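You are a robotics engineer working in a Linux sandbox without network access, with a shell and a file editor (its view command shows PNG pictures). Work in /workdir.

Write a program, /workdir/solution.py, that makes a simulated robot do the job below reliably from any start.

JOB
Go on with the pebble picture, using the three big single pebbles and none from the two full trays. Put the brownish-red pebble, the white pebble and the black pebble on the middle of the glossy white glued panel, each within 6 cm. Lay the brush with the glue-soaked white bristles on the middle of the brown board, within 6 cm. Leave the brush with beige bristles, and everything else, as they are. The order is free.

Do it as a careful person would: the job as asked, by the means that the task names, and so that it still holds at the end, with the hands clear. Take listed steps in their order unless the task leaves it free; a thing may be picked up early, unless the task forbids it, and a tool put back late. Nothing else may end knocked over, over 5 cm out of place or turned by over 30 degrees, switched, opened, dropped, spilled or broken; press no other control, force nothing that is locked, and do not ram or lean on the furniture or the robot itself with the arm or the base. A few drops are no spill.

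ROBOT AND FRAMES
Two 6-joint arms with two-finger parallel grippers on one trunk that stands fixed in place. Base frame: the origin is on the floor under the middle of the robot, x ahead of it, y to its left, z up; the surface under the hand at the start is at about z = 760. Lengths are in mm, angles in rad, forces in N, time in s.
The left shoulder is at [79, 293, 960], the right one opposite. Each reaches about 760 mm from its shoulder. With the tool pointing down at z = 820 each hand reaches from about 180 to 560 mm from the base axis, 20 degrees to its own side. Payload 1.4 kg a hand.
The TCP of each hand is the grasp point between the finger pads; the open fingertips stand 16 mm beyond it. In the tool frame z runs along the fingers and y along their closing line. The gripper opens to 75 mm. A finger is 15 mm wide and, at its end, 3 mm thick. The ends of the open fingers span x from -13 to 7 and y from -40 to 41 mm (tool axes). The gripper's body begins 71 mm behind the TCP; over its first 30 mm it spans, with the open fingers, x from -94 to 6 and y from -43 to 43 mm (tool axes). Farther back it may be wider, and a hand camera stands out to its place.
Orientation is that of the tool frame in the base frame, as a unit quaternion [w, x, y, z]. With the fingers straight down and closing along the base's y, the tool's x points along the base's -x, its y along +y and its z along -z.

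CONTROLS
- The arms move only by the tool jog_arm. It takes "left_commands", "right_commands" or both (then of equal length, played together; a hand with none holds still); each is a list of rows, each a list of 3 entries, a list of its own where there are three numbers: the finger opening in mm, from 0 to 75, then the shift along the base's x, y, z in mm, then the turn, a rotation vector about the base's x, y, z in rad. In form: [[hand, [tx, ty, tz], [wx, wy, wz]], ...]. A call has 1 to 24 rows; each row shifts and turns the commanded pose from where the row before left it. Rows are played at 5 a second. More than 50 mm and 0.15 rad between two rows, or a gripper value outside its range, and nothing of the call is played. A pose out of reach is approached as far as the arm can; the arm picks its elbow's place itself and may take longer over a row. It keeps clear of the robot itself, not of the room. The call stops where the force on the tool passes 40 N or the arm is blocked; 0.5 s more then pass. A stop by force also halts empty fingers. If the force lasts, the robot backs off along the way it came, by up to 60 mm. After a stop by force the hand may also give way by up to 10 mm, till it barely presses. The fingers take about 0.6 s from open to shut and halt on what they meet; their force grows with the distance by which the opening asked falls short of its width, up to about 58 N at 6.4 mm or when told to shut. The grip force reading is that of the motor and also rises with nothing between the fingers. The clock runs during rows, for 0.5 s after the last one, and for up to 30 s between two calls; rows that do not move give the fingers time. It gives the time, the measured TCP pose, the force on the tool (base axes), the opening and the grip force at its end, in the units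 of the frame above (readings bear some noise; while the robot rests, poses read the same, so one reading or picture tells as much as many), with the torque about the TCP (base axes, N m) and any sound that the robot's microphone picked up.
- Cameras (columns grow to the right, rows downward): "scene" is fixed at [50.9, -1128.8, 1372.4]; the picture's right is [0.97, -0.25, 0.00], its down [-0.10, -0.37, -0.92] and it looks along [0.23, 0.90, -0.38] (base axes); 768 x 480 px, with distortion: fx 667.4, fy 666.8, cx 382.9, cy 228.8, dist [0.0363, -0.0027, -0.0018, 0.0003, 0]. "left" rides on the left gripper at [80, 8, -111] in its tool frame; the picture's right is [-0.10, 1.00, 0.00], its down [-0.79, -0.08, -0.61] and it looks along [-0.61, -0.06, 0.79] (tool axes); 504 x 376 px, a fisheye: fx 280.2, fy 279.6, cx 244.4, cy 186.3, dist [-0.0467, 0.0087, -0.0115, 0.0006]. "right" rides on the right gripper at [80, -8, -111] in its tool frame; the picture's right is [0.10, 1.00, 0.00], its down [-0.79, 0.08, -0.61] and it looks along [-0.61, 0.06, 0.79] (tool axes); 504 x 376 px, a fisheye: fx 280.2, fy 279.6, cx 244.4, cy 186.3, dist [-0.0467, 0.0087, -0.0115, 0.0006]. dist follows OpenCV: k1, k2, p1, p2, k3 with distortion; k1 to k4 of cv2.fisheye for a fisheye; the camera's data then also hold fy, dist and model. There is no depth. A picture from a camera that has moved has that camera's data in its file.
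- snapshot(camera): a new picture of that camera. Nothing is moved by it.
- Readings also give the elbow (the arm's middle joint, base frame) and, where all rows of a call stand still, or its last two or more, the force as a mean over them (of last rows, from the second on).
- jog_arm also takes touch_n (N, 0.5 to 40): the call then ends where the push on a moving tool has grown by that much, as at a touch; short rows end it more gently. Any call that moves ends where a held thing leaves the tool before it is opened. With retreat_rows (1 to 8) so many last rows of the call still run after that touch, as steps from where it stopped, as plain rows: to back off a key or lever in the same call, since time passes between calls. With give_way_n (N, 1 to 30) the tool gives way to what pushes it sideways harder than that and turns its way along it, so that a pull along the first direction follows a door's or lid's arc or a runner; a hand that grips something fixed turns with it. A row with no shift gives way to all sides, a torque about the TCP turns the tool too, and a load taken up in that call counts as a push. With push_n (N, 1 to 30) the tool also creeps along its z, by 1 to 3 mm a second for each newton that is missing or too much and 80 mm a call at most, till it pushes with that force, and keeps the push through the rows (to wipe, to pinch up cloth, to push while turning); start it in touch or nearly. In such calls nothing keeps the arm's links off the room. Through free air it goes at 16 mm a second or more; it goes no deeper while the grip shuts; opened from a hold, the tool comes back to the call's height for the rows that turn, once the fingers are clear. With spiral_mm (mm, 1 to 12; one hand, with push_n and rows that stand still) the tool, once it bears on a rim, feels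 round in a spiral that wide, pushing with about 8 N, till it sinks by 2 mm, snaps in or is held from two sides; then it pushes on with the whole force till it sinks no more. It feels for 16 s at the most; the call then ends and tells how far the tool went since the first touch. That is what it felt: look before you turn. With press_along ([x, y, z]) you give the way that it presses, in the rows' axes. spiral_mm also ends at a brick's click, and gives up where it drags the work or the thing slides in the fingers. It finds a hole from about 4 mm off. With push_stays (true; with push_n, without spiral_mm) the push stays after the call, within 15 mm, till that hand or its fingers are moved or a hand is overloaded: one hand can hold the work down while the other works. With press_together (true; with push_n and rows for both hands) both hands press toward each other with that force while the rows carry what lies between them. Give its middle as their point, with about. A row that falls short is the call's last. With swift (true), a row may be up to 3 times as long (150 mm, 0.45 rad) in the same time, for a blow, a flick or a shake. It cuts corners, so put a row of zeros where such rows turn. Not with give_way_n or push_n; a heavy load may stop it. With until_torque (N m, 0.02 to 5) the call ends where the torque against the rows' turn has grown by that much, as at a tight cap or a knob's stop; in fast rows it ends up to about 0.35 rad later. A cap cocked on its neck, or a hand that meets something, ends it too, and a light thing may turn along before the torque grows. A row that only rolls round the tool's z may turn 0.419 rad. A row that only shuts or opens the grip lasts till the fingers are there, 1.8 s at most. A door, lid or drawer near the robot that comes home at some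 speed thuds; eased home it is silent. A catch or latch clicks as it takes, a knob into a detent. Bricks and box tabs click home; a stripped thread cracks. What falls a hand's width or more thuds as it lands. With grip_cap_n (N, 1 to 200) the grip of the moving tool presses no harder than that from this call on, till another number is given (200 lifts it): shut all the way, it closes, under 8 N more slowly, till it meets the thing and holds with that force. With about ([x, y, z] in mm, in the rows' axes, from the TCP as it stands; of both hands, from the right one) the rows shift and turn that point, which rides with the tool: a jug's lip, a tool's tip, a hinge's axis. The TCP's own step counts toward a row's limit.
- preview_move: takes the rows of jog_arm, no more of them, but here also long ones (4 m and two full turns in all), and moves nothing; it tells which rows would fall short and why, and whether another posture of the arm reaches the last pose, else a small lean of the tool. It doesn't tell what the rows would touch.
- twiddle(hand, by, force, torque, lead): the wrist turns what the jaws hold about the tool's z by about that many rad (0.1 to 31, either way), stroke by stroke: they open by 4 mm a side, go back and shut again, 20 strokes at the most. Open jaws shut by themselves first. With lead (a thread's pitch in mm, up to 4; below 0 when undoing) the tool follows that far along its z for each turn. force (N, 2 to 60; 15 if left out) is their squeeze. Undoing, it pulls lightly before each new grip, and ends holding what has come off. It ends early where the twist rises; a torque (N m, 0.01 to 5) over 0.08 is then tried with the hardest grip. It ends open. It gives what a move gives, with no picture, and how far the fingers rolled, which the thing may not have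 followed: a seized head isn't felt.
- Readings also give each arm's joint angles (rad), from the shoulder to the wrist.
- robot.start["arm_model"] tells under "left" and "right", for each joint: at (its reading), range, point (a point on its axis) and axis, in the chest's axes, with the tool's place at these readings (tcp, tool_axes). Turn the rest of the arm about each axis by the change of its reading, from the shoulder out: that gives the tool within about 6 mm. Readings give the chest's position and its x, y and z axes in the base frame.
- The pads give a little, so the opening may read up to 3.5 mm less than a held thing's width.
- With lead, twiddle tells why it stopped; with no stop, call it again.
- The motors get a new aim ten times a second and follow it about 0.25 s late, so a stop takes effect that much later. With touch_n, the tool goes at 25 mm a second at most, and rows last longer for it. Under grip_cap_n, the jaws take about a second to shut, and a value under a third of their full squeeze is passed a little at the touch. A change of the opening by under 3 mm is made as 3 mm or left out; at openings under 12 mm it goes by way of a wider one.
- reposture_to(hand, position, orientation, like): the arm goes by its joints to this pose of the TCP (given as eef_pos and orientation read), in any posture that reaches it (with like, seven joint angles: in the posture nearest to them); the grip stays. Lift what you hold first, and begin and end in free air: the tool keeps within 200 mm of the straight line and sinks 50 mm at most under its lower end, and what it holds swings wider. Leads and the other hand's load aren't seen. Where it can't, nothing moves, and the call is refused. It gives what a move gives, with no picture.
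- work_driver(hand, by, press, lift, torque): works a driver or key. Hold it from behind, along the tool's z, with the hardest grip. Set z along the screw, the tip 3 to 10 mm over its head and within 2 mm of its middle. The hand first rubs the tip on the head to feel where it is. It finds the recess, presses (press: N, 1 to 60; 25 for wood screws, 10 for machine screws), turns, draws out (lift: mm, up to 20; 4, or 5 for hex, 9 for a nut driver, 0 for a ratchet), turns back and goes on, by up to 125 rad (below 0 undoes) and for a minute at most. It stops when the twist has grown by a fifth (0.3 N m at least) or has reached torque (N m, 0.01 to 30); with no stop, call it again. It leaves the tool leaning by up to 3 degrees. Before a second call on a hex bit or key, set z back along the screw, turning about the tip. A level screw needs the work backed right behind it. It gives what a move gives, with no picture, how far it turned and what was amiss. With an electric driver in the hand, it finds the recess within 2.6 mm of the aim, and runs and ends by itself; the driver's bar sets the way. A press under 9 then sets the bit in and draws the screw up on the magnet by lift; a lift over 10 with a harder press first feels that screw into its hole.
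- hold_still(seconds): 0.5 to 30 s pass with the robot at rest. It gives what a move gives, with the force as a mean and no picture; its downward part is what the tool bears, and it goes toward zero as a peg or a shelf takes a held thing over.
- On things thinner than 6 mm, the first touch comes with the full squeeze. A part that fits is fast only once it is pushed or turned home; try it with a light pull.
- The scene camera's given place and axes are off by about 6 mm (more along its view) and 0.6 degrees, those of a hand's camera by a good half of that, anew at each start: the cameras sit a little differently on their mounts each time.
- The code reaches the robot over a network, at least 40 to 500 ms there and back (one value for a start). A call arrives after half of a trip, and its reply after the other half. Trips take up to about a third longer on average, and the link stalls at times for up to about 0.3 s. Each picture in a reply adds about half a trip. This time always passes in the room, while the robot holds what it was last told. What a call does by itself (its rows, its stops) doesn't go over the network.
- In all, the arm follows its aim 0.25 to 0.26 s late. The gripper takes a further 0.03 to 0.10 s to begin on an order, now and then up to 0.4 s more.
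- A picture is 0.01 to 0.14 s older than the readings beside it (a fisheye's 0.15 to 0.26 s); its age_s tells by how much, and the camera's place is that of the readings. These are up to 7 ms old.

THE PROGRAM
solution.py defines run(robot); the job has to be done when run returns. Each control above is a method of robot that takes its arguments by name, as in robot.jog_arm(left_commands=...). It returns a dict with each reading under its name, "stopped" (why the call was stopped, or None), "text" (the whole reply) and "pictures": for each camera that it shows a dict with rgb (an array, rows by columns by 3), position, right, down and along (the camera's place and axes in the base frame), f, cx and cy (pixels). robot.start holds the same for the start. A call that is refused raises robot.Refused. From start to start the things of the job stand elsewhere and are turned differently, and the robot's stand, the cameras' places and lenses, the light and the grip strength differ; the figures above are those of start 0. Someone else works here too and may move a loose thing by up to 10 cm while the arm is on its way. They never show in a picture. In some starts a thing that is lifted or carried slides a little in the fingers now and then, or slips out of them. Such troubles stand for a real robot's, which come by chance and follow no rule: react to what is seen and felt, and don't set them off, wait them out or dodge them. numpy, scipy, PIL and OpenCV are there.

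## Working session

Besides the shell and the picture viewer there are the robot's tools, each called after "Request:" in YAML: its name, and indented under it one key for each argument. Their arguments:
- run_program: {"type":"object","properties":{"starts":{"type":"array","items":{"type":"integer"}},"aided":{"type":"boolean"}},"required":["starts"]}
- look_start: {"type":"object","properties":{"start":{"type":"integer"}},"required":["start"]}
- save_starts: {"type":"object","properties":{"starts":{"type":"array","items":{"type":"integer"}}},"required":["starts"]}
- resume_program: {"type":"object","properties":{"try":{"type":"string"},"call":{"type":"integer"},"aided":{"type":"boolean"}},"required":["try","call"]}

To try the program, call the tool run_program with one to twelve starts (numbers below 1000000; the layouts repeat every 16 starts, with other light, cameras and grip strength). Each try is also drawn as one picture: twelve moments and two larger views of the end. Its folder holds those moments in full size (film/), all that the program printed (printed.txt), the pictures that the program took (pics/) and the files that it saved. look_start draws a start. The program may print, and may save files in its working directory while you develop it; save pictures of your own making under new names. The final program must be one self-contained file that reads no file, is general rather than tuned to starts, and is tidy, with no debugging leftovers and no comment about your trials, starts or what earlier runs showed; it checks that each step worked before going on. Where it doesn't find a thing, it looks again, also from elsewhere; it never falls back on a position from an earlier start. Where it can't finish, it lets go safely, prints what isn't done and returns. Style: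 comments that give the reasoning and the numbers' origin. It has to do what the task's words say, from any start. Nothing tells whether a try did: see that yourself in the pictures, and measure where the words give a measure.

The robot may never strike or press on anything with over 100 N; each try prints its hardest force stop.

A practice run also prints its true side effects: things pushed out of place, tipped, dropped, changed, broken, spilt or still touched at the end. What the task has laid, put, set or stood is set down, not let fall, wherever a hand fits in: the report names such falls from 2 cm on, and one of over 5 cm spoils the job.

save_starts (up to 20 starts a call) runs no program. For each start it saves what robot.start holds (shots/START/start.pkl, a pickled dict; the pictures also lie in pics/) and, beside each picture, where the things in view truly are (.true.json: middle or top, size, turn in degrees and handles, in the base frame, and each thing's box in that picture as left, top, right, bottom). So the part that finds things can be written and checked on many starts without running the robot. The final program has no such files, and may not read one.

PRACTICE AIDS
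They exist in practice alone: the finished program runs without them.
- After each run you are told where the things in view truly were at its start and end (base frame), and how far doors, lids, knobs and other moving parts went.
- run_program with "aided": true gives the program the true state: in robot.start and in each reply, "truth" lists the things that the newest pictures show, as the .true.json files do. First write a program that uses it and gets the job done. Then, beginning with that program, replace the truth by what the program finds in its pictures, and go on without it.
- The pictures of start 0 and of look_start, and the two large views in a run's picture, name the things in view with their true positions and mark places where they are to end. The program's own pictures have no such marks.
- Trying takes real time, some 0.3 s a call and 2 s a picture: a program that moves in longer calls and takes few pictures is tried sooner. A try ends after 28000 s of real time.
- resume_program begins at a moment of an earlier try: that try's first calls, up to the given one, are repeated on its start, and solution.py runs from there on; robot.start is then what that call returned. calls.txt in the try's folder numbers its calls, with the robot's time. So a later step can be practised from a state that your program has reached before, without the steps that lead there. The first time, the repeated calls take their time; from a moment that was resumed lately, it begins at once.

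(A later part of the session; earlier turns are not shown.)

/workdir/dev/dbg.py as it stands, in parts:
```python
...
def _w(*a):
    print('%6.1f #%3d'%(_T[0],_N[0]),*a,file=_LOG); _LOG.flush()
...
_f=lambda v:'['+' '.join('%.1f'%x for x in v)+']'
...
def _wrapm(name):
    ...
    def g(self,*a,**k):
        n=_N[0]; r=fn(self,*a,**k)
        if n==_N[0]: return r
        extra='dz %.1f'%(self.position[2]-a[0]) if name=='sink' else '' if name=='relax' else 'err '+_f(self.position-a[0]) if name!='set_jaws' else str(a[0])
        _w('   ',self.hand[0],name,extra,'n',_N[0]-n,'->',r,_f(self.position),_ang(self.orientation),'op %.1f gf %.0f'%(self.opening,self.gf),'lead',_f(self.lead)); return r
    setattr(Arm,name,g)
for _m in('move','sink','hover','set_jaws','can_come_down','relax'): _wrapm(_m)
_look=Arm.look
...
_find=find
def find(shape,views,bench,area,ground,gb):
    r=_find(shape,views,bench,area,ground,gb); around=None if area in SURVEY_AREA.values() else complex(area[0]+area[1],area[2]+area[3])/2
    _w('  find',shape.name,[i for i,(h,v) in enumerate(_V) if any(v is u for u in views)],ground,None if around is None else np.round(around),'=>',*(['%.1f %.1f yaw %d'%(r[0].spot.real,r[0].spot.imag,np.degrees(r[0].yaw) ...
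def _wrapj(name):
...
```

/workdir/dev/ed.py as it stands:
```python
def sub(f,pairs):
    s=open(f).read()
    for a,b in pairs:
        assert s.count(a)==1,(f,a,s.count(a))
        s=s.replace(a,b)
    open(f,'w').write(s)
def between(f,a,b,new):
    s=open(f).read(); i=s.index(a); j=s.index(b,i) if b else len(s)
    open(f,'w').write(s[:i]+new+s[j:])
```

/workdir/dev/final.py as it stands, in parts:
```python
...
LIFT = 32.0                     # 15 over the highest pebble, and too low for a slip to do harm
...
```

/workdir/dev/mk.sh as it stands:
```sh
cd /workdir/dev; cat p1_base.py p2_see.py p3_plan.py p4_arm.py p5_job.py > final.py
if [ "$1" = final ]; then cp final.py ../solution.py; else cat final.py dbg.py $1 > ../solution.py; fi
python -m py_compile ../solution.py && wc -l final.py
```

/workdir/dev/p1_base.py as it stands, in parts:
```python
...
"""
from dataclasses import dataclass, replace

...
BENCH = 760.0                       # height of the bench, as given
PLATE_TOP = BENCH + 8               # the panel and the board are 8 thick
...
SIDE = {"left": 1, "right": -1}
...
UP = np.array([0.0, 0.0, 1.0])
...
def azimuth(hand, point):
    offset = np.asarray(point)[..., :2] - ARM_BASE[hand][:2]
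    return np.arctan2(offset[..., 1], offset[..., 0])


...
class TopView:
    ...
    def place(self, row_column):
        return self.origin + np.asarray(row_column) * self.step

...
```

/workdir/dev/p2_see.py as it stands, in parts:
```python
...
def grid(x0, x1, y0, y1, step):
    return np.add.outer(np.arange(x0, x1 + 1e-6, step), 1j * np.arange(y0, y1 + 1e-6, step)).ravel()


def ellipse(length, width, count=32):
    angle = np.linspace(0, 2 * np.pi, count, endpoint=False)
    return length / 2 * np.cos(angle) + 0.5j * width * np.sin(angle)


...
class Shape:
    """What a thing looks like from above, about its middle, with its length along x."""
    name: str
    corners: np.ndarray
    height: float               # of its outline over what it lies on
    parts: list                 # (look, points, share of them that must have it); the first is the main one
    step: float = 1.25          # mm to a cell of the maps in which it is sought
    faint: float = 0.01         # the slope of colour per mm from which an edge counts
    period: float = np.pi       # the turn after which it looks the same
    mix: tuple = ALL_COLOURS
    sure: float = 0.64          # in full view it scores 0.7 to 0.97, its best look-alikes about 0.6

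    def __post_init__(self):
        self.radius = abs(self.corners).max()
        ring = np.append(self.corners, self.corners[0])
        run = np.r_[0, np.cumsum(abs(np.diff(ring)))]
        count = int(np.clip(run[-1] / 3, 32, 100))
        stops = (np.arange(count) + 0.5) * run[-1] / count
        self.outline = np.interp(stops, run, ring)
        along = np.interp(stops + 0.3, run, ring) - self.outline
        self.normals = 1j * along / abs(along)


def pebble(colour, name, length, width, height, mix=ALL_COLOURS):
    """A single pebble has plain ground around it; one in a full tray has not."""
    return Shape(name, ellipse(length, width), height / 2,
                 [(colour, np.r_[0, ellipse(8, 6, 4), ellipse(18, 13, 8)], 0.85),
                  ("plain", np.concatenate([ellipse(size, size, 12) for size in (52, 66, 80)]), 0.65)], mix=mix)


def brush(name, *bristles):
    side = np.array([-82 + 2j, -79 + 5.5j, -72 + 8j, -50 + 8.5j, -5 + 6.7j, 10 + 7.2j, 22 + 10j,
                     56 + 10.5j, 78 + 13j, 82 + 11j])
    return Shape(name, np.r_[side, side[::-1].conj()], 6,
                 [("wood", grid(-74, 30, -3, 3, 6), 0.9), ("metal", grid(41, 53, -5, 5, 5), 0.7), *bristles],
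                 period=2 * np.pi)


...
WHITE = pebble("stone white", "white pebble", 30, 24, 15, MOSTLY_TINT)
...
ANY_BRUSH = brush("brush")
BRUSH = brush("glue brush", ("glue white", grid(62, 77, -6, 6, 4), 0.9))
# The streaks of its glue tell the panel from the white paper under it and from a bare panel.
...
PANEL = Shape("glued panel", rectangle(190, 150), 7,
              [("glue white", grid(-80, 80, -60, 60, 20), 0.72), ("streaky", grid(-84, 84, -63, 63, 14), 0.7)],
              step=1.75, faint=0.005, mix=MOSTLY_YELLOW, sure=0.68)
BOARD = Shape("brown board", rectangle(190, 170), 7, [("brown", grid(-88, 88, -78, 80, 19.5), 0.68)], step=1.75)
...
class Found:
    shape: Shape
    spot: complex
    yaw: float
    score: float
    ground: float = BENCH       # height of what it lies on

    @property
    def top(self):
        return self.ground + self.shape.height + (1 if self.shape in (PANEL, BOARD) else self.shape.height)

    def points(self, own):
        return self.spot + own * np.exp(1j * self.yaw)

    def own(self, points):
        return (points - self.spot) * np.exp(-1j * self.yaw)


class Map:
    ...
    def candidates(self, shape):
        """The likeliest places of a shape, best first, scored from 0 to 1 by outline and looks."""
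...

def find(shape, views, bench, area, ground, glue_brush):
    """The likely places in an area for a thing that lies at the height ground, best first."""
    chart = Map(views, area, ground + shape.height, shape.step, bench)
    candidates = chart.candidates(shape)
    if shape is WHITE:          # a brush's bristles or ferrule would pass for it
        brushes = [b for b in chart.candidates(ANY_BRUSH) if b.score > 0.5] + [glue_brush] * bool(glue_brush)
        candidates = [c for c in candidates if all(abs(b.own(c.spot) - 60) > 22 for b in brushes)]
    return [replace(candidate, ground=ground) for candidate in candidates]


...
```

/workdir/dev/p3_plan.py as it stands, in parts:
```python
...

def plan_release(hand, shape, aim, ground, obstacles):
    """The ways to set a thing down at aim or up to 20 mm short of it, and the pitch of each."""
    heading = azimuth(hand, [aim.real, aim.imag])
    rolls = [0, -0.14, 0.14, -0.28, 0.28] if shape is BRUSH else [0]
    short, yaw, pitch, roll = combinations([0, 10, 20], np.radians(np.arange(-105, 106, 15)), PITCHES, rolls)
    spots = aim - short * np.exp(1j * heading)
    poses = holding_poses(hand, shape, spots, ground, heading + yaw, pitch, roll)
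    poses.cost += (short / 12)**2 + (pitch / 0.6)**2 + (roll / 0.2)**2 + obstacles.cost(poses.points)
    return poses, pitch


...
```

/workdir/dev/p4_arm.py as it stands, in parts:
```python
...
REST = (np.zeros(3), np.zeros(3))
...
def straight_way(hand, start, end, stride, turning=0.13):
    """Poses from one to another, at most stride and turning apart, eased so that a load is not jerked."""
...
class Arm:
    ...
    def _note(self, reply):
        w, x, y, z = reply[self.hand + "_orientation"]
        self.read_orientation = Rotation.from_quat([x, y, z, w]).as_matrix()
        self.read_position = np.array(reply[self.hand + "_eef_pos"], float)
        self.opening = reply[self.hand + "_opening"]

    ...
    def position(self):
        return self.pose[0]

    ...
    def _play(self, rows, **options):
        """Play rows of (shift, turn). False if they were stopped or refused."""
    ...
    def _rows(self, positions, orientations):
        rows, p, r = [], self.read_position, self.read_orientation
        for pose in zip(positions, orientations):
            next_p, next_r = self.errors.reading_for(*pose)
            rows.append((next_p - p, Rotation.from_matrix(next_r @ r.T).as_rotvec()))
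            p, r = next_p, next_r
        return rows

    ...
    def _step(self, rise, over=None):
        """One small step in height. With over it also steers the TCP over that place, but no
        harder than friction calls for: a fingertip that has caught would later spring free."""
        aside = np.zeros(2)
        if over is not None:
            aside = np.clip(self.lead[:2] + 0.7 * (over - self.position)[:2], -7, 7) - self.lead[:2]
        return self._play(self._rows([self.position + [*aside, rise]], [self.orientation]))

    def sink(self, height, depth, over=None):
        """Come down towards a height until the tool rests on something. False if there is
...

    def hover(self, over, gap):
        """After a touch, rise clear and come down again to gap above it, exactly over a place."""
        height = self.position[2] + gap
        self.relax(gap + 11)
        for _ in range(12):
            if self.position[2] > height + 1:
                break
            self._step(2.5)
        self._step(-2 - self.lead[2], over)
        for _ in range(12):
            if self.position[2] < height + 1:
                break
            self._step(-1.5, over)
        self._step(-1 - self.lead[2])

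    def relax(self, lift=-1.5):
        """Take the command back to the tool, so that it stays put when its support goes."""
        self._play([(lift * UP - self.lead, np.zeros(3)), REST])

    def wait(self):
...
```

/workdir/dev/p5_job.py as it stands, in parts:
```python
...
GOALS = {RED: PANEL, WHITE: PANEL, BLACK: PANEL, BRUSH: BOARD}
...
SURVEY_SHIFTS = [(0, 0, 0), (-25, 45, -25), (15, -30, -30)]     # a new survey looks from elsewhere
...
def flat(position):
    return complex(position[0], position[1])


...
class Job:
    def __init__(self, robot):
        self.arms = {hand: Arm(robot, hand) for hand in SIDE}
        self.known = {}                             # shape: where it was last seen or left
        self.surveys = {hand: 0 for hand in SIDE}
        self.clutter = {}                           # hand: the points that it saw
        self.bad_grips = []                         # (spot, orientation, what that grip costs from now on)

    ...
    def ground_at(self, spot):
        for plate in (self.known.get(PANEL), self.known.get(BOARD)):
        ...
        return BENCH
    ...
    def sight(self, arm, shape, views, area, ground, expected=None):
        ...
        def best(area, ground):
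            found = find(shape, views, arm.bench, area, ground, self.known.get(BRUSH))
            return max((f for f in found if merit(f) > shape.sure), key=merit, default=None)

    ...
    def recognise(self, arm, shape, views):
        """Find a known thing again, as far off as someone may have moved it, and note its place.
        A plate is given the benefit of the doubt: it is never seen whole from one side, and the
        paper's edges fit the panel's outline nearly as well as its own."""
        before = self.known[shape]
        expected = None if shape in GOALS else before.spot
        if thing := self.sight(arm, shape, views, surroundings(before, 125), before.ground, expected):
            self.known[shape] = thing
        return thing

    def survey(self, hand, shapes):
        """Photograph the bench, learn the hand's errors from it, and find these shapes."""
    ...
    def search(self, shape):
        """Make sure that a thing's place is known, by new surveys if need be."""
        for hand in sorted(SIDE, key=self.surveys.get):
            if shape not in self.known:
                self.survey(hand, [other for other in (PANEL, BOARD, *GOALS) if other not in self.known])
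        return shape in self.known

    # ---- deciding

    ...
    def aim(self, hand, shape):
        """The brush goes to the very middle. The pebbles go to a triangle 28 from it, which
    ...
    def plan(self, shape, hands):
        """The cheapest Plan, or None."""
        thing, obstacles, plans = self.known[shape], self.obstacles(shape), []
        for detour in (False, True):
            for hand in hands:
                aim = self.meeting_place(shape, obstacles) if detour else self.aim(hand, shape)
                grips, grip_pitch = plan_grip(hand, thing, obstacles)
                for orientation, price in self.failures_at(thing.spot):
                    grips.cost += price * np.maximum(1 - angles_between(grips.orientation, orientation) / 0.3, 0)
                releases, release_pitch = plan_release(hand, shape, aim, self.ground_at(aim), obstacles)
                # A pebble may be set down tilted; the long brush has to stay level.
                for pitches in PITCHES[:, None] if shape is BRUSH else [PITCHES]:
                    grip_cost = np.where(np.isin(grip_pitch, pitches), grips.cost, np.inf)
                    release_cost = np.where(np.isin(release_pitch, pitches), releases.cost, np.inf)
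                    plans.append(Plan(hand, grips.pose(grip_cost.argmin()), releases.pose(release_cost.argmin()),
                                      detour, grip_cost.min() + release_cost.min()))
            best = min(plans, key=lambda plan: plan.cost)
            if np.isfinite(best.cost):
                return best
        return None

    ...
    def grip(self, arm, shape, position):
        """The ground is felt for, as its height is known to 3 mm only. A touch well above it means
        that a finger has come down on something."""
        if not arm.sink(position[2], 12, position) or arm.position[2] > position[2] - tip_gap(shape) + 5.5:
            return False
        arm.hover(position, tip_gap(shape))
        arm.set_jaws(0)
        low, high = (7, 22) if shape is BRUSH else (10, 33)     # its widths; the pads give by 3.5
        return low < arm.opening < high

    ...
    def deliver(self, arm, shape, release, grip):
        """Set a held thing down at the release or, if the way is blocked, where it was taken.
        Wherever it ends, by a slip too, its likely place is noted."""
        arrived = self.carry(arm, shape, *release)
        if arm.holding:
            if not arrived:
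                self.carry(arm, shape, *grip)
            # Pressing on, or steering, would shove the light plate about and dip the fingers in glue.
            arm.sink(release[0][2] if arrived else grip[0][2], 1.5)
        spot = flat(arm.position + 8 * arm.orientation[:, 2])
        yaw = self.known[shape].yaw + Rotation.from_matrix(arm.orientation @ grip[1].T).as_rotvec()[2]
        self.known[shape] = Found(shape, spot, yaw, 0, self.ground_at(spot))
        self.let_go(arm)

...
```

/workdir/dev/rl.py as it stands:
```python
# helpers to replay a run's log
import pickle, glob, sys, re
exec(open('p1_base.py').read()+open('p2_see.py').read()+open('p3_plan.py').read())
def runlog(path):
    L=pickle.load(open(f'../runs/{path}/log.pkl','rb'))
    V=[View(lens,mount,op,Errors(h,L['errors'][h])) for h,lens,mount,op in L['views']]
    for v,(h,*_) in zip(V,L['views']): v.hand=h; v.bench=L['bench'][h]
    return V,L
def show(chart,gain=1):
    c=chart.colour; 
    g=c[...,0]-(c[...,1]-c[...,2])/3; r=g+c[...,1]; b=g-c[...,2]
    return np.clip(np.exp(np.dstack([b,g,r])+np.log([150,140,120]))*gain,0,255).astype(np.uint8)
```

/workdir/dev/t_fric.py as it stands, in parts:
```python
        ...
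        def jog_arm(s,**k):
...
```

```bash
cd /workdir/dev && cp -r /workdir/dev /tmp/dev_backup_1 2>/dev/null; cat > /tmp/e1.py <<'E'
import sys; sys.path.insert(0,'.')
from ed import *
sub('p2_see.py',[
('''    sure: float = 0.64          # in full view it scores 0.7 to 0.97, its best look-alikes about 0.6
''','''    sure: float = 0.64          # in full view it scores 0.7 to 0.97, its best look-alikes about 0.6
    edgewise: tuple = ()        # its corners when a fall has left it on its narrow side
'''),
('''def pebble(colour, name''','''def mirrored(side):
    return np.r_[side, np.conj(side[::-1])]


def pebble(colour, name'''),
('''                  ("plain", np.concatenate([ellipse(size, size, 12) for size in (52, 66, 80)]), 0.65)], mix=mix)
''','''                  ("plain", np.concatenate([ellipse(size, size, 12) for size in (52, 66, 80)]), 0.65)],
                 mix=mix, edgewise=(ellipse(length, height + 3),))
'''),
('''    side = np.array([-82 + 2j, -79 + 5.5j, -72 + 8j, -50 + 8.5j, -5 + 6.7j, 10 + 7.2j, 22 + 10j,
                     56 + 10.5j, 78 + 13j, 82 + 11j])
    return Shape(name, np.r_[side, side[::-1].conj()], 6,
                 [("wood", grid(-74, 30, -3, 3, 6), 0.9), ("metal", grid(41, 53, -5, 5, 5), 0.7), *bristles],
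                 period=2 * np.pi)
''','''    """On its edge the handle is 8 wide from straight above, and about 12 when seen at a slant."""
    flat_side = [-82 + 2j, -79 + 5.5j, -72 + 8j, -50 + 8.5j, -5 + 6.7j, 10 + 7.2j, 22 + 10j,
                 56 + 10.5j, 78 + 13j, 82 + 11j]
    narrow_side = np.array([-82 + 3.5j, 30 + 4j, 56 + 5j, 72 + 6j, 82 + 2.5j])
    return Shape(name, mirrored(flat_side), 6,
                 [("wood", grid(-74, 30, -2, 2, 4), 0.9), ("metal", grid(41, 53, -4, 4, 4), 0.7), *bristles],
                 period=2 * np.pi, edgewise=(mirrored(narrow_side), mirrored(narrow_side + 2j)))
'''),
('''("glue white", grid(62, 77, -6, 6, 4), 0.9))''','''("glue white", grid(62, 77, -4, 4, 4), 0.9))'''),
('''    ground: float = BENCH       # height of what it lies on
''','''    ground: float = BENCH       # height of what it lies on
    on_edge: bool = False
'''),
('''def find(shape, views, bench, area, ground, glue_brush):''','''def find(shape, views, bench, area, ground, glue_brush, may_have_tipped):'''),
('''    candidates = chart.candidates(shape)
    if shape is WHITE:''','''    candidates = chart.candidates(shape)
    for corners in shape.edgewise if may_have_tipped else ():
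        narrow = replace(shape, corners=corners)
        candidates += [replace(c, shape=shape, on_edge=True) for c in chart.candidates(narrow)]
    if shape is WHITE:'''),
('''    return [replace(candidate, ground=ground) for candidate in candidates]''','''    return sorted((replace(c, ground=ground) for c in candidates), key=lambda c: -c.score)'''),
])
E
python /tmp/e1.py && cat > d15.py <<'E'
exec(open('rl.py').read())
import time
V,L=runlog('012_start126')
def t(idx,area,shape=BRUSH):
    t0=time.time(); r=find(shape,[V[i] for i in idx],V[idx[0]].bench,area,BENCH,None,True)
    print(idx,[(round(c.spot.real,1),round(c.spot.imag,1),round(np.degrees(c.yaw)),round(c.score,2),c.on_edge) for c in r[:4]],'%.1fs'%(time.time()-t0))
A=(60,470,40,450)
for i in (28,29,30,31,32): t([i],A)
t([30,31],A); t([30,31,32],A)
for k in range(33,33+7*6,7): t(list(range(k,k+7)),(165,770,-280,560) if V[k].hand=='left' else (165,770,-520,280))
E
export OMP_NUM_THREADS=1; python d15.py
```

```text
[28] [(np.float64(224.2), np.float64(269.2), 238, 0.93, False), (np.float64(223.3), np.float64(270.0), 237, 0.7, True), (np.float64(230.0), np.float64(262.5), 245, 0.01, True)] 0.8s
[29] [(np.float64(224.2), np.float64(268.3), 238, 0.93, False), (np.float64(225.4), np.float64(267.5), 240, 0.74, True), (np.float64(217.5), np.float64(272.5), 232, 0.01, True)] 0.6s
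[30] [(np.float64(249.6), np.float64(247.5), 245, 0.91, True), (np.float64(249.2), np.float64(247.1), 245, 0.87, True)] 0.4s
[31] [(np.float64(251.2), np.float64(242.1), 247, 0.85, True), (np.float64(250.0), np.float64(245.0), 246, 0.76, True), (np.float64(250.0), np.float64(247.5), 245, 0.28, False)] 0.6s
[32] [(np.float64(250.0), np.float64(247.1), 246, 0.55, True), (np.float64(250.0), np.float64(245.8), 245, 0.44, True), (np.float64(251.7), np.float64(247.5), 248, 0.41, False)] 0.8s
[30, 31] [(np.float64(249.2), np.float64(246.2), 245, 0.9, True), (np.float64(249.6), np.float64(247.1), 245, 0.87, True)] 0.6s
[30, 31, 32] [(np.float64(249.2), np.float64(245.0), 245, 0.91, True), (np.float64(249.2), np.float64(245.8), 245, 0.88, True), (np.float64(251.7), np.float64(245.8), 248, 0.28, False)] 0.8s
[33, 34, 35, 36, 37, 38, 39] [(np.float64(245.0), np.float64(240.0), 245, 0.91, True), (np.float64(245.8), np.float64(241.2), 245, 0.87, True), (np.float64(252.9), np.float64(257.5), 245, 0.52, True), (np.float64(253.3), np.float64(257.5), 245, 0.44, True)] 2.4s
[40, 41, 42, 43, 44, 45, 46] [] 0.9s
[47, 48, 49, 50, 51, 52, 53] [(np.float64(246.2), np.float64(245.0), 244, 0.9, True), (np.float64(247.9), np.float64(247.9), 244, 0.88, True), (np.float64(382.5), np.float64(440.0), 88, 0.04, False)] 1.5s
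[54, 55, 56, 57, 58, 59, 60] [(np.float64(247.9), np.float64(249.6), 244, 0.2, False)] 0.9s
[61, 62, 63, 64, 65, 66, 67] [(np.float64(247.5), np.float64(245.4), 245, 0.91, True), (np.float64(248.3), np.float64(247.1), 245, 0.88, True), (np.float64(247.5), np.float64(239.6), 247, 0.19, False), (np.float64(382.5), np.float64(442.5), 88, 0.03, False)] 1.4s
[68, 69, 70, 71, 72, 73, 74] [(np.float64(249.2), np.float64(249.6), 244, 0.21, False)] 0.9s
```

```bash
cd /workdir/dev && cat > /tmp/e2.py <<'E'
import sys; sys.path.insert(0,'.')
from ed import *
sub('p3_plan.py',[
('''def plan_release(hand, shape, aim, ground, obstacles):
    """The ways to set a thing down at aim or up to 20 mm short of it, and the pitch of each."""
    heading = azimuth(hand, [aim.real, aim.imag])
    rolls = [0, -0.14, 0.14, -0.28, 0.28] if shape is BRUSH else [0]
''','''def plan_release(hand, thing, aim, ground, obstacles):
    """The ways to set a thing down at aim or up to 20 mm short of it, and the pitch of each.
    A brush taken on its edge (8 by 17) is leant past its tipping point, so that it ends flat."""
    heading, shape, rolls = azimuth(hand, [aim.real, aim.imag]), thing.shape, [0]
    if shape is BRUSH:
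        rolls = [-0.6, 0.6] if thing.on_edge else [0, -0.14, 0.14, -0.28, 0.28]
'''),
])
sub('p4_arm.py',[
('''    def hover(self, over, gap):
        """After a touch, rise clear and come down again to gap above it, exactly over a place."""
        height = self.position[2] + gap
        self.relax(gap + 11)
''','''    def set_down(self, height):
        """Lower a held thing to where it should rest. Pressing on would shove a light plate about
        and dip the fingers in its glue, so the first sign of a touch ends the last millimetres."""
        if not self.sink(height, -6):
            free = self.lead[2]
            for _ in range(8):
                if self.position[2] < height - 2 or self.lead[2] < free - 3.5:
                    break
                self._step(-2)

    def hover(self, over, gap):
        """After a touch, rise clear and come down again to gap above it, exactly over a place."""
        height = self.position[2] + gap
        self._play([((gap + 11) * UP - self.lead, np.zeros(3)), REST])
'''),
('''    def relax(self, lift=-1.5):
        """Take the command back to the tool, so that it stays put when its support goes."""
        self._play([(lift * UP - self.lead, np.zeros(3)), REST])
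''','''    def relax(self):
        """Take the command back to within the friction's hold, so that the tool stays put when
        its support goes. Slowly, because a quick change would carry the tool along."""
        self._play([((-3 * UP - self.lead) / 8, np.zeros(3))] * 8 + [REST])
'''),
])
sub('p5_job.py',[
('''        self.clutter = {} ''','''        self.misses = Counter()                     # shape: the searches that didn't find it
        self.handled = set()                        # only these shapes can have been tipped over
        self.clutter = {} '''),
('''            found = find(shape, views, arm.bench, area, ground, self.known.get(BRUSH))''',
 '''            found = find(shape, views, arm.bench, area, ground, self.known.get(BRUSH), shape in self.handled)'''),
('''        A plate is given the benefit of the doubt: it is never seen whole from one side, and the
        paper's edges fit the panel's outline nearly as well as its own."""
        before = self.known[shape]
        expected = None if shape in GOALS else before.spot
''','''        The plates and what lies on them get the benefit of the doubt: a plate is never seen whole
        from one side, and the white pebble hardly stands out from the white panel."""
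        before = self.known[shape]
        expected = before.spot if before.top >= PLATE_TOP and self.ground_at(before.spot) == PLATE_TOP else None
'''.replace("before.top >= PLATE_TOP and ","")),
('''        for hand in sorted(SIDE, key=self.surveys.get):
            if shape not in self.known:
                self.survey(hand, [other for other in (PANEL, BOARD, *GOALS) if other not in self.known])
        return shape in self.known
''','''        for hand in sorted(SIDE, key=self.surveys.get):
            if shape not in self.known and self.misses[shape] < len(SURVEY_SHIFTS):
                self.survey(hand, [other for other in (PANEL, BOARD, *GOALS) if other not in self.known])
        self.misses[shape] += shape not in self.known
        return shape in self.known
'''),
('plan_release(hand, shape, aim,','plan_release(hand, thing, aim,'),
('''        if not arm.sink(position[2], 12, position) or''','''        self.handled.add(shape)
        if not arm.sink(position[2], 12, position) or'''),
('''(7, 22) if shape is BRUSH else (10, 33)     # its widths; the pads give by 3.5''','''(4, 22) if shape is BRUSH else (8, 33)      # its least and greatest width, less the pads' give'''),
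('''            # Pressing on, or steering, would shove the light plate about and dip the fingers in glue.
            arm.sink(release[0][2] if arrived else grip[0][2], 1.5)
''','''            arm.set_down(release[0][2] if arrived else grip[0][2])
'''),
])
sub('p1_base.py',[('from dataclasses','from collections import Counter\nfrom dataclasses')])
sub('dbg.py',[('def find(shape,views,bench,area,ground,gb):\n    r=_find(shape,views,bench,area,ground,gb)','def find(shape,views,bench,area,ground,gb,tp):\n    r=_find(shape,views,bench,area,ground,gb,tp)'),
("'score %.2f'%r[0].score]","'EDGE'*r[0].on_edge,'score %.2f'%r[0].score]"),
("('move','sink','hover',","('move','sink','set_down','hover',"),
("if name=='sink' else","if name in('sink','set_down') else")])
E
python /tmp/e2.py; grep -n "expected" p5_job.py
cat > x_resume.py <<'E'

_run2=run
def run(robot):
    class R:
        Refused=robot.Refused
        def __getattr__(s,k): return getattr(robot,k)
    r=R(); st=dict(robot.jog_arm(left_commands=[[75,[0,0,0],[0,0,0]]]*3,right_commands=[[75,[0,0,0],[0,0,0]]]*3))
    st['pictures']={h:robot.snapshot(camera=h)['pictures'][h] for h in SIDE}
    r.start=st
    _i0=Job.__init__
    def i2(self,rb): _i0(self,rb); self.handled.update(GOALS)
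    Job.__init__=i2
    _run2(r)
E
bash mk.sh x_resume.py; sed -n 225,240p ../runs/012_start126/calls.txt | cut -c1-150
```

```text
85:    def sight(self, arm, shape, views, area, ground, expected=None):
86:        """Where views show a thing, or None. A place near the expected one needs less proof."""
88:            return found.score + 0.13 * (expected is not None and abs(found.spot - expected) < 20)
105:        expected = before.spot if self.ground_at(before.spot) == PLATE_TOP else None
106:        if thing := self.sight(arm, shape, views, surroundings(before, 125), before.ground, expected):
272:        arm, expected = self.use(plan.hand), self.known[shape].spot
277:        if not seen or abs(seen.spot - expected) > 25:
1265 final.py
225 309.0 s jog_arm
226 310.8 s jog_arm
227 313.0 s jog_arm
228 313.9 s jog_arm
229 314.8 s jog_arm
230 315.6 s jog_arm
231 316.6 s jog_arm
232 317.7 s jog_arm
233 318.5 s jog_arm
234 320.4 s jog_arm
235 321.6 s jog_arm
236 322.5 s jog_arm
237 323.9 s jog_arm
238 324.2 s snapshot
239 328.0 s jog_arm
240 328.1 s snapshot
```

Request:
resume_program:
  try: "012_start126"
  call: 238

```text
start 126: the program ran to its end; ended at 532 s after 111 calls; force stops 0; side effects: none; picture: runs/013_start126/film.png
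truly, at the start (base frame, mm): large veined round pebble middle [269.0, -47.0, 768.0], turned 44.0 degrees; glued panel top [487.0, -98.0, 768.0], turned -64.0 degrees; large chipped pebble middle [327.0, 91.0, 767.0], turned -117.0 degrees; large veined round pebble middle [273.0, -224.0, 766.0], turned -144.0 degrees; glue brush middle [226.0, 269.0, 764.0], turned -122.0 degrees; brown board top [505.0, 154.0, 768.0], turned -174.0 degrees; glued panel middle [486.0, -95.0, 764.0], turned -64.0 degrees; small long pebble middle [400.0, -328.0, 766.0], turned -166.0 degrees; small veined angular pebble middle [415.0, -330.0, 767.0], turned 22.0 degrees; veined round pebble middle [391.0, -340.0, 767.0], turned 66.0 degrees; chipped pebble middle [406.0, -340.0, 768.0], turned 111.0 degrees; large angular pebble middle [429.0, -341.0, 771.0], turned -136.0 degrees; long pebble middle [452.0, -330.0, 767.0], turned 14.0 degrees; round pebble middle [400.0, -356.0, 769.0], turned -29.0 degrees; long pebble middle [468.0, -329.0, 766.0], turned -156.0 degrees; small veined round pebble middle [389.0, -364.0, 766.0], turned -67.0 degrees
truly, at the end (base frame, mm): large veined round pebble middle [483.0, -71.0, 777.0], turned 25.0 degrees; glued panel top [487.0, -98.0, 768.0], turned -64.0 degrees; large chipped pebble middle [506.0, -114.0, 776.0], turned 156.0 degrees; large veined round pebble middle [459.0, -115.0, 774.0], turned -158.0 degrees; glue brush middle [503.0, 141.0, 772.0], turned 133.0 degrees; brown board top [505.0, 154.0, 768.0], turned -174.0 degrees; small chipped pebble middle [390.0, -395.0, 766.0], turned -116.0 degrees; round pebble middle [395.0, -424.0, 770.0], turned 125.0 degrees; small veined round pebble middle [389.0, -364.0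, 766.0], turned -67.0 degrees; speckled round pebble middle [400.0, -405.0, 767.0], turned 147.0 degrees; small veined round pebble middle [399.0, -387.0, 767.0], turned -80.0 degrees; speckled round pebble middle [399.0, -373.0, 767.0], turned -142.0 degrees; speckled round pebble middle [397.0, -446.0, 768.0], turned -159.0 degrees; round pebble middle [400.0, -356.0, 769.0], turned -29.0 degrees; paint brush middle [385.0, 449.0, 764.0], turned 88.0 degrees; small veined angular pebble middle [389.0, -461.0, 767.0], turned 70.0 degrees
solution.py:487: RuntimeWarning: overflow encountered in multiply
  inside = cv2.distanceTransform(top.seen.astype(np.uint8), cv2.DIST_L2, 3) * step
s:l s:r m:glue  t=532
```

```bash
cd /workdir/dev && grep -v "move err\|look" ../runs/013_start126/log.txt | cut -c1-170 | tail -42
```

```text
 408.1 # 30   find glued panel [7, 8, 9, 10, 11, 12, 13] 760.0 None => 483.5 -101.2 yaw 26  score 0.77
 408.1 # 30   find brown board [7, 8, 9, 10, 11, 12, 13] 760.0 None => 499.2 145.0 yaw 95  score 0.91
 408.1 # 30   find brownish-red pebble [7, 8, 9, 10, 11, 12, 13] 760.0 None => 484.2 -72.1 yaw 36  score 0.94
 408.1 # 30   find brownish-red pebble [7, 8, 9, 10, 11, 12, 13] 768.0 (484-72j) => 480.2 -76.0 yaw 36  score 0.94
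 408.1 # 30   find white pebble [7, 8, 9, 10, 11, 12, 13] 760.0 None => 505.8 -114.2 yaw 161  score 0.87
 408.1 # 30   find white pebble [7, 8, 9, 10, 11, 12, 13] 768.0 (506-114j) => 501.2 -116.3 yaw 157  score 0.86
 408.1 # 30   find black pebble [7, 8, 9, 10, 11, 12, 13] 760.0 None => 459.6 -115.4 yaw 24  score 0.94
 408.1 # 30   find black pebble [7, 8, 9, 10, 11, 12, 13] 768.0 (460-115j) => 457.0 -117.2 yaw 24  score 0.94
 408.1 # 30   find glue brush [7, 8, 9, 10, 11, 12, 13] 760.0 None => 247.9 245.8 yaw 244  score 0.26
 408.1 # 30 MOVE glue brush
 432.2 # 32 INSPECT  brown board 
 435.1 # 34   find brown board [14] 760.0 (504+156j) => 501.7 154.1 yaw 96  score 0.91
 435.1 # 34 INSPECT  glue brush 
 441.3 # 36   find glue brush [15] 760.0 (248+246j) => 249.3 247.7 yaw 245 EDGE score 0.91
 444.9 # 38     l set_jaws 38.0 n 2 -> None [238.1 222.3 909.4] (59 0 0) op 39.6 gf 0 lead [-3.5 -0.1 -5.3]
 444.9 # 39     l can_come_down err [-9.2 -20.9 132.4] n 1 -> True [238.1 222.3 909.4] (59 0 0) op 39.6 gf 0 lead [-3.5 -0.1 -5.3]
 444.9 # 39 TAKE  glue brush  
 447.4 # 41   find glue brush [16] 760.0 (249+248j) => 246.6 243.7 yaw 245 EDGE score 0.91
 458.1 # 53     l sink dz 1.8 n 12 -> True [244.4 239.0 778.8] (65 -1 0) op 39.8 gf 1 lead [-3.4 -0.4 -14.9]
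 470.9 # 68     l hover err [-1.6 -0.2 5.8] n 15 -> None [242.9 239.0 782.8] (66 -1 1) op 39.6 gf 0 lead [2.5 0.4 -3.4]
 474.8 # 70     l set_jaws 0 n 2 -> None [245.1 238.6 784.6] (66 0 0) op 6.2 gf 30 lead [0.4 0.8 -5.2]
 476.4 # 71 DELIVER  glue brush  
 476.4 # 71 CARRY  glue brush  
 490.7 # 81     l sink dz 5.3 n 8 -> False [494.8 145.0 798.2] (-48 1 34) op 6.2 gf 30 lead [-2.6 0.4 -10.1]
 494.0 # 85     l set_down dz -2.2 n 12 -> None [494.3 145.6 790.7] (-48 1 34) op 6.2 gf 30 lead [-2.1 -0.2 -10.6]
 496.5 # 86     l relax  n 1 -> None [495.0 146.2 792.0] (-48 1 34) op 6.2 gf 30 lead [-0.7 -0.6 -4.3]
 499.2 # 88     l set_jaws 34 n 2 -> None [494.9 146.1 792.1] (-48 1 34) op 34.3 gf 0 lead [-0.6 -0.5 -4.4]
 501.0 # 89 INSPECT  glue brush
 502.9 # 91     l set_jaws 75.0 n 2 -> None [494.6 147.7 826.0] (-48 0 34) op 74.9 gf 0 lead [0.2 -1.6 2.1]
 506.0 # 93   find glue brush [17] 768.0 (498+149j) => 502.0 143.7 yaw 132  score 0.96
 506.0 # 93 INSPECT  brown board
 508.5 # 95   find brown board [18] 760.0 (502+154j) => 502.4 156.5 yaw 96  score 0.91
 508.5 # 95 INSPECT  glue brush
 511.0 # 97   find glue brush [19] 768.0 (502+144j) => 501.3 141.4 yaw 131  score 0.96
 515.7 # 98 INSPECT  glued panel
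 519.4 #100   find glued panel [20] 760.0 (484-95j) => 478.4 -98.5 yaw 25  score 0.83
 519.4 #100 INSPECT  brownish-red pebble
 522.9 #102   find brownish-red pebble [21] 768.0 (480-76j) => 480.1 -73.7 yaw 20  score 0.94
 522.9 #102 INSPECT  white pebble
 524.7 #104   find white pebble [22] 768.0 (501-116j) => 501.7 -114.6 yaw 161 EDGE score 0.82
 524.7 #104 INSPECT  black pebble
 526.6 #106   find black pebble [23] 768.0 (457-110j) => 455.2 -114.8 yaw 17  score 0.93
```

View /workdir/runs/013_start126/film.png

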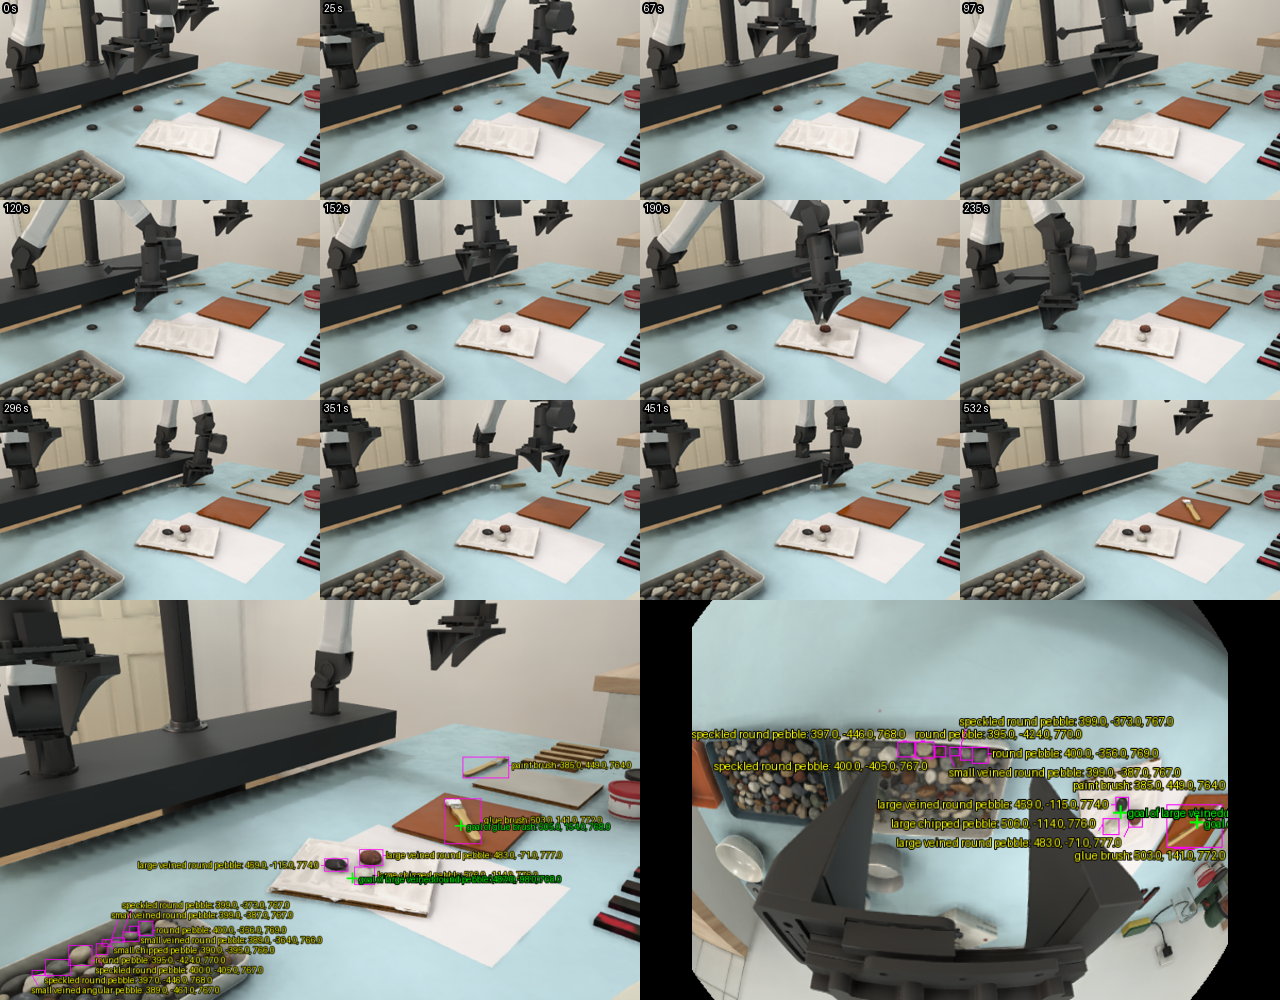

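```bash
cd /workdir/dev && bash st.sh '01[0-2]*' | grep -v find | cut -c1-260 | grep -v "^==" | sed 's/ | R[-0-9.]*[TF]//g'; grep -h " hover " ../runs/01[0-2]*/log.txt | awk '{for(i=1;i<=NF;i++) if($i=="n") print $(i+1)}' | sort -n | uniq -c | tr '\n' ' '
```

```text
P-3.1T gap2.9 xy1.5 >3.6 mv1.4 op22.3 | P-4.0T gap3.4 xy1.6 >4.2 mv0.7 op21.2 | P-2.2T gap2.5 xy0.7 >2.8 mv0.9 op21.0 | P1.1T gap2.0 xy3.2 >1.8 mv0.7 op13.2
P-2.5T gap2.8 xy0.6 >2.7 mv0.1 op22.0 | P-2.0T gap2.9 xy0.3 >1.5 mv3.0 op21.6 | P-0.9T gap3.0 xy0.6 >2.9 mv1.5 op20.8 | P2.4T gap0.7 xy0.4 >0.3 mv1.6 op13.2
P-4.1T gap3.4 xy0.5 >3.6 mv0.6 op22.1 | P-4.6T gap2.3 xy0.6 >1.9 mv1.0 op21.4 | P-1.3T gap3.4 xy1.1 >3.1 mv2.3 op21.3 | P2.9T gap1.0 xy0.5 >1.0 mv0.7 op13.2
P0.7T gap3.5 xy2.0 >3.7 mv0.7 op22.4 | P-2.0T gap2.2 xy0.4 >1.4 mv1.7 op21.3 | P0.5T gap2.8 xy2.6 >2.9 mv0.2 op20.7 | P0.3T gap1.1 xy1.6 >0.9 mv2.2 op12.9 | P-4.3T gap1.9 xy0.3 >1.5 mv0.8 op22.4
P-4.5T gap2.1 xy0.1 >1.2 mv1.2 op22.3 | P-0.5T gap3.8 xy0.8 >3.8 mv1.2 op21.2 | P-4.6T gap2.8 xy1.4 >2.6 mv0.3 op20.9 | P0.6T gap2.0 xy2.8 >2.0 mv3.0 op14.0
P-1.3T gap2.3 xy0.4 >2.4 mv0.2 op22.3 | P-1.9T gap2.2 xy1.1 >2.3 mv1.2 op21.4 | P-0.9T gap3.6 xy1.1 >3.5 mv0.6 op20.8 | P3.8T gap1.7 xy0.4 >0.6 mv2.0 op13.6
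P-3.5T gap0.8 xy0.6 >0.8 mv1.9 op22.3 | P-3.8T gap2.0 xy1.2 >1.5 mv1.0 op21.2 | P-2.5T gap3.4 xy1.4 >3.9 mv0.9 op20.7 | P1.6T gap2.0 xy0.4 >1.9 mv0.6 op13.3
P-4.1T gap3.4 xy1.0 >3.4 mv0.4 op22.4 | P-2.2T gap0.4 xy1.9 >0.4 mv0.4 op21.4 | P-1.1T gap2.3 xy1.0 >2.4 mv0.2 op20.9 | P0.4T gap2.1 xy0.5 >2.0 mv0.7 op13.4
P-3.0T gap3.3 xy1.0 >3.3 mv0.1 op22.3 | P-2.3T gap2.6 xy1.0 >3.7 mv1.3 op21.3 | P-1.2T gap3.6 xy0.1 >2.9 mv1.3 op20.9 | P-0.2T gap2.0 xy0.5 >1.8 mv1.1 op14.4
P-2.9T gap1.9 xy0.9 >0.5 mv1.2 op22.4 | P-4.0T gap2.9 xy1.6 >2.6 mv1.5 op21.2 | P-2.1T gap3.5 xy1.0 >1.7 mv2.2 op20.8 | P0.9T gap1.5 xy0.4 >1.2 mv0.2 op19.2
P-4.8T gap2.5 xy0.3 >2.5 mv0.8 op22.3 | P-5.7T gap3.0 xy0.7 >3.0 mv1.8 op21.1 | P-4.9T gap3.1 xy0.5 >3.3 mv1.1 op21.4 | P2.3T gap0.7 xy0.8 >0.7 mv1.4 op13.4
P-2.4T gap1.8 xy0.2 >1.8 mv2.1 op22.3 | P-2.7T gap1.1 xy0.6 >1.0 mv0.3 op21.4 | P-3.0T gap3.8 xy1.3 >4.1 mv0.7 op20.9 | P1.4T gap0.6 xy1.2 >0.2 mv1.8 op13.9
P-4.0T gap2.0 xy1.7 >2.1 mv0.4 op22.4 | P-3.3T gap3.9 xy1.6 >5.1 mv2.2 op21.3 | P-4.5T gap4.6 xy1.7 >5.1 mv0.3 op20.8 | P0.9T gap0.9 xy0.7 >0.7 mv1.0 op14.4
P-1.2T gap3.2 xy0.6 >3.0 mv0.8 op22.2 | P-2.8T gap3.3 xy1.3 >4.7 mv1.9 op21.3 | P-1.7T gap2.6 xy0.4 >2.6 mv2.6 op20.7 | P-0.2T gap2.3 xy2.3 >2.0 mv0.6 op12.9
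      3 3       1 4       8 5      10 6       7 7      13 8       7 9       5 10       2 11       1 12 Traceback (most recent call last):
  File "<stdin>", line 9, in <module>
NameError: name 'p' is not defined
Traceback (most recent call last):
  File "<stdin>", line 9, in <module>
NameError: name 'p' is not defined
Traceback (most recent call last):
  File "<stdin>", line 9, in <module>
NameError: name 'p' is not defined
Traceback (most recent call last):
  File "<stdin>", line 9, in <module>
NameError: name 'p' is not defined
```

```bash
cd /workdir/dev && cat > /tmp/e3.py <<'E'
import sys; sys.path.insert(0,'.')
from ed import *
sub('p2_see.py',[('''            inside = cv2.distanceTransform(top.seen.astype(np.uint8), cv2.DIST_L2, 3) * step
            weight = top.quality**4 * np.minimum(inside / 25, 1)**2       # fade out over 25 mm
''','''            inside = cv2.distanceTransform(top.seen.astype(np.uint8), cv2.DIST_L2, 3)
            weight = top.quality**4 * (np.minimum(inside, 25 / step) * step / 25)**2    # fade out over 25 mm
''')])
sub('p4_arm.py',[('''        for _ in range(12):
            if self.position[2] < height + 1:''','''        for _ in range(20):
            if self.position[2] < height + 1:''')])
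E
python /tmp/e3.py
cat > x_slip.py <<'E'

_carry=Job.carry; _SL=set()
def _c(self,arm,shape,position,orientation):
    if shape not in _SL and arm.holding:
        _SL.add(shape)
        rng=np.random.default_rng(int(abs(arm.position[0])*1000))
        rows=arm._rows(*straight_way(arm.hand,arm.pose,(position+LIFT*UP,orientation),25))
        k=max(int(len(rows)*rng.uniform(.15,.72)),1); op=arm.opening+4
        cmds=[[0 if i<k-1 else op,list(map(float,s)),list(map(float,w))] for i,(s,w) in enumerate(rows[:k+1])][:24]
        r=arm.robot.jog_arm(**{arm.hand+'_commands':cmds}); arm._note(r); arm.lead[:]=0
        r=arm.robot.jog_arm(**{arm.hand+'_commands':[[op,[0,0,0],[0,0,0]]]*2+[[0,[0,0,0],[0,0,0]]]*6}); arm._note(r)
        _w('SIMSLIP',shape.name,k,len(rows),_f(arm.position),arm.opening)
    return _carry(self,arm,shape,position,orientation)
Job.carry=_c
E
bash mk.sh x_slip.py
```

```text
1265 final.py
```

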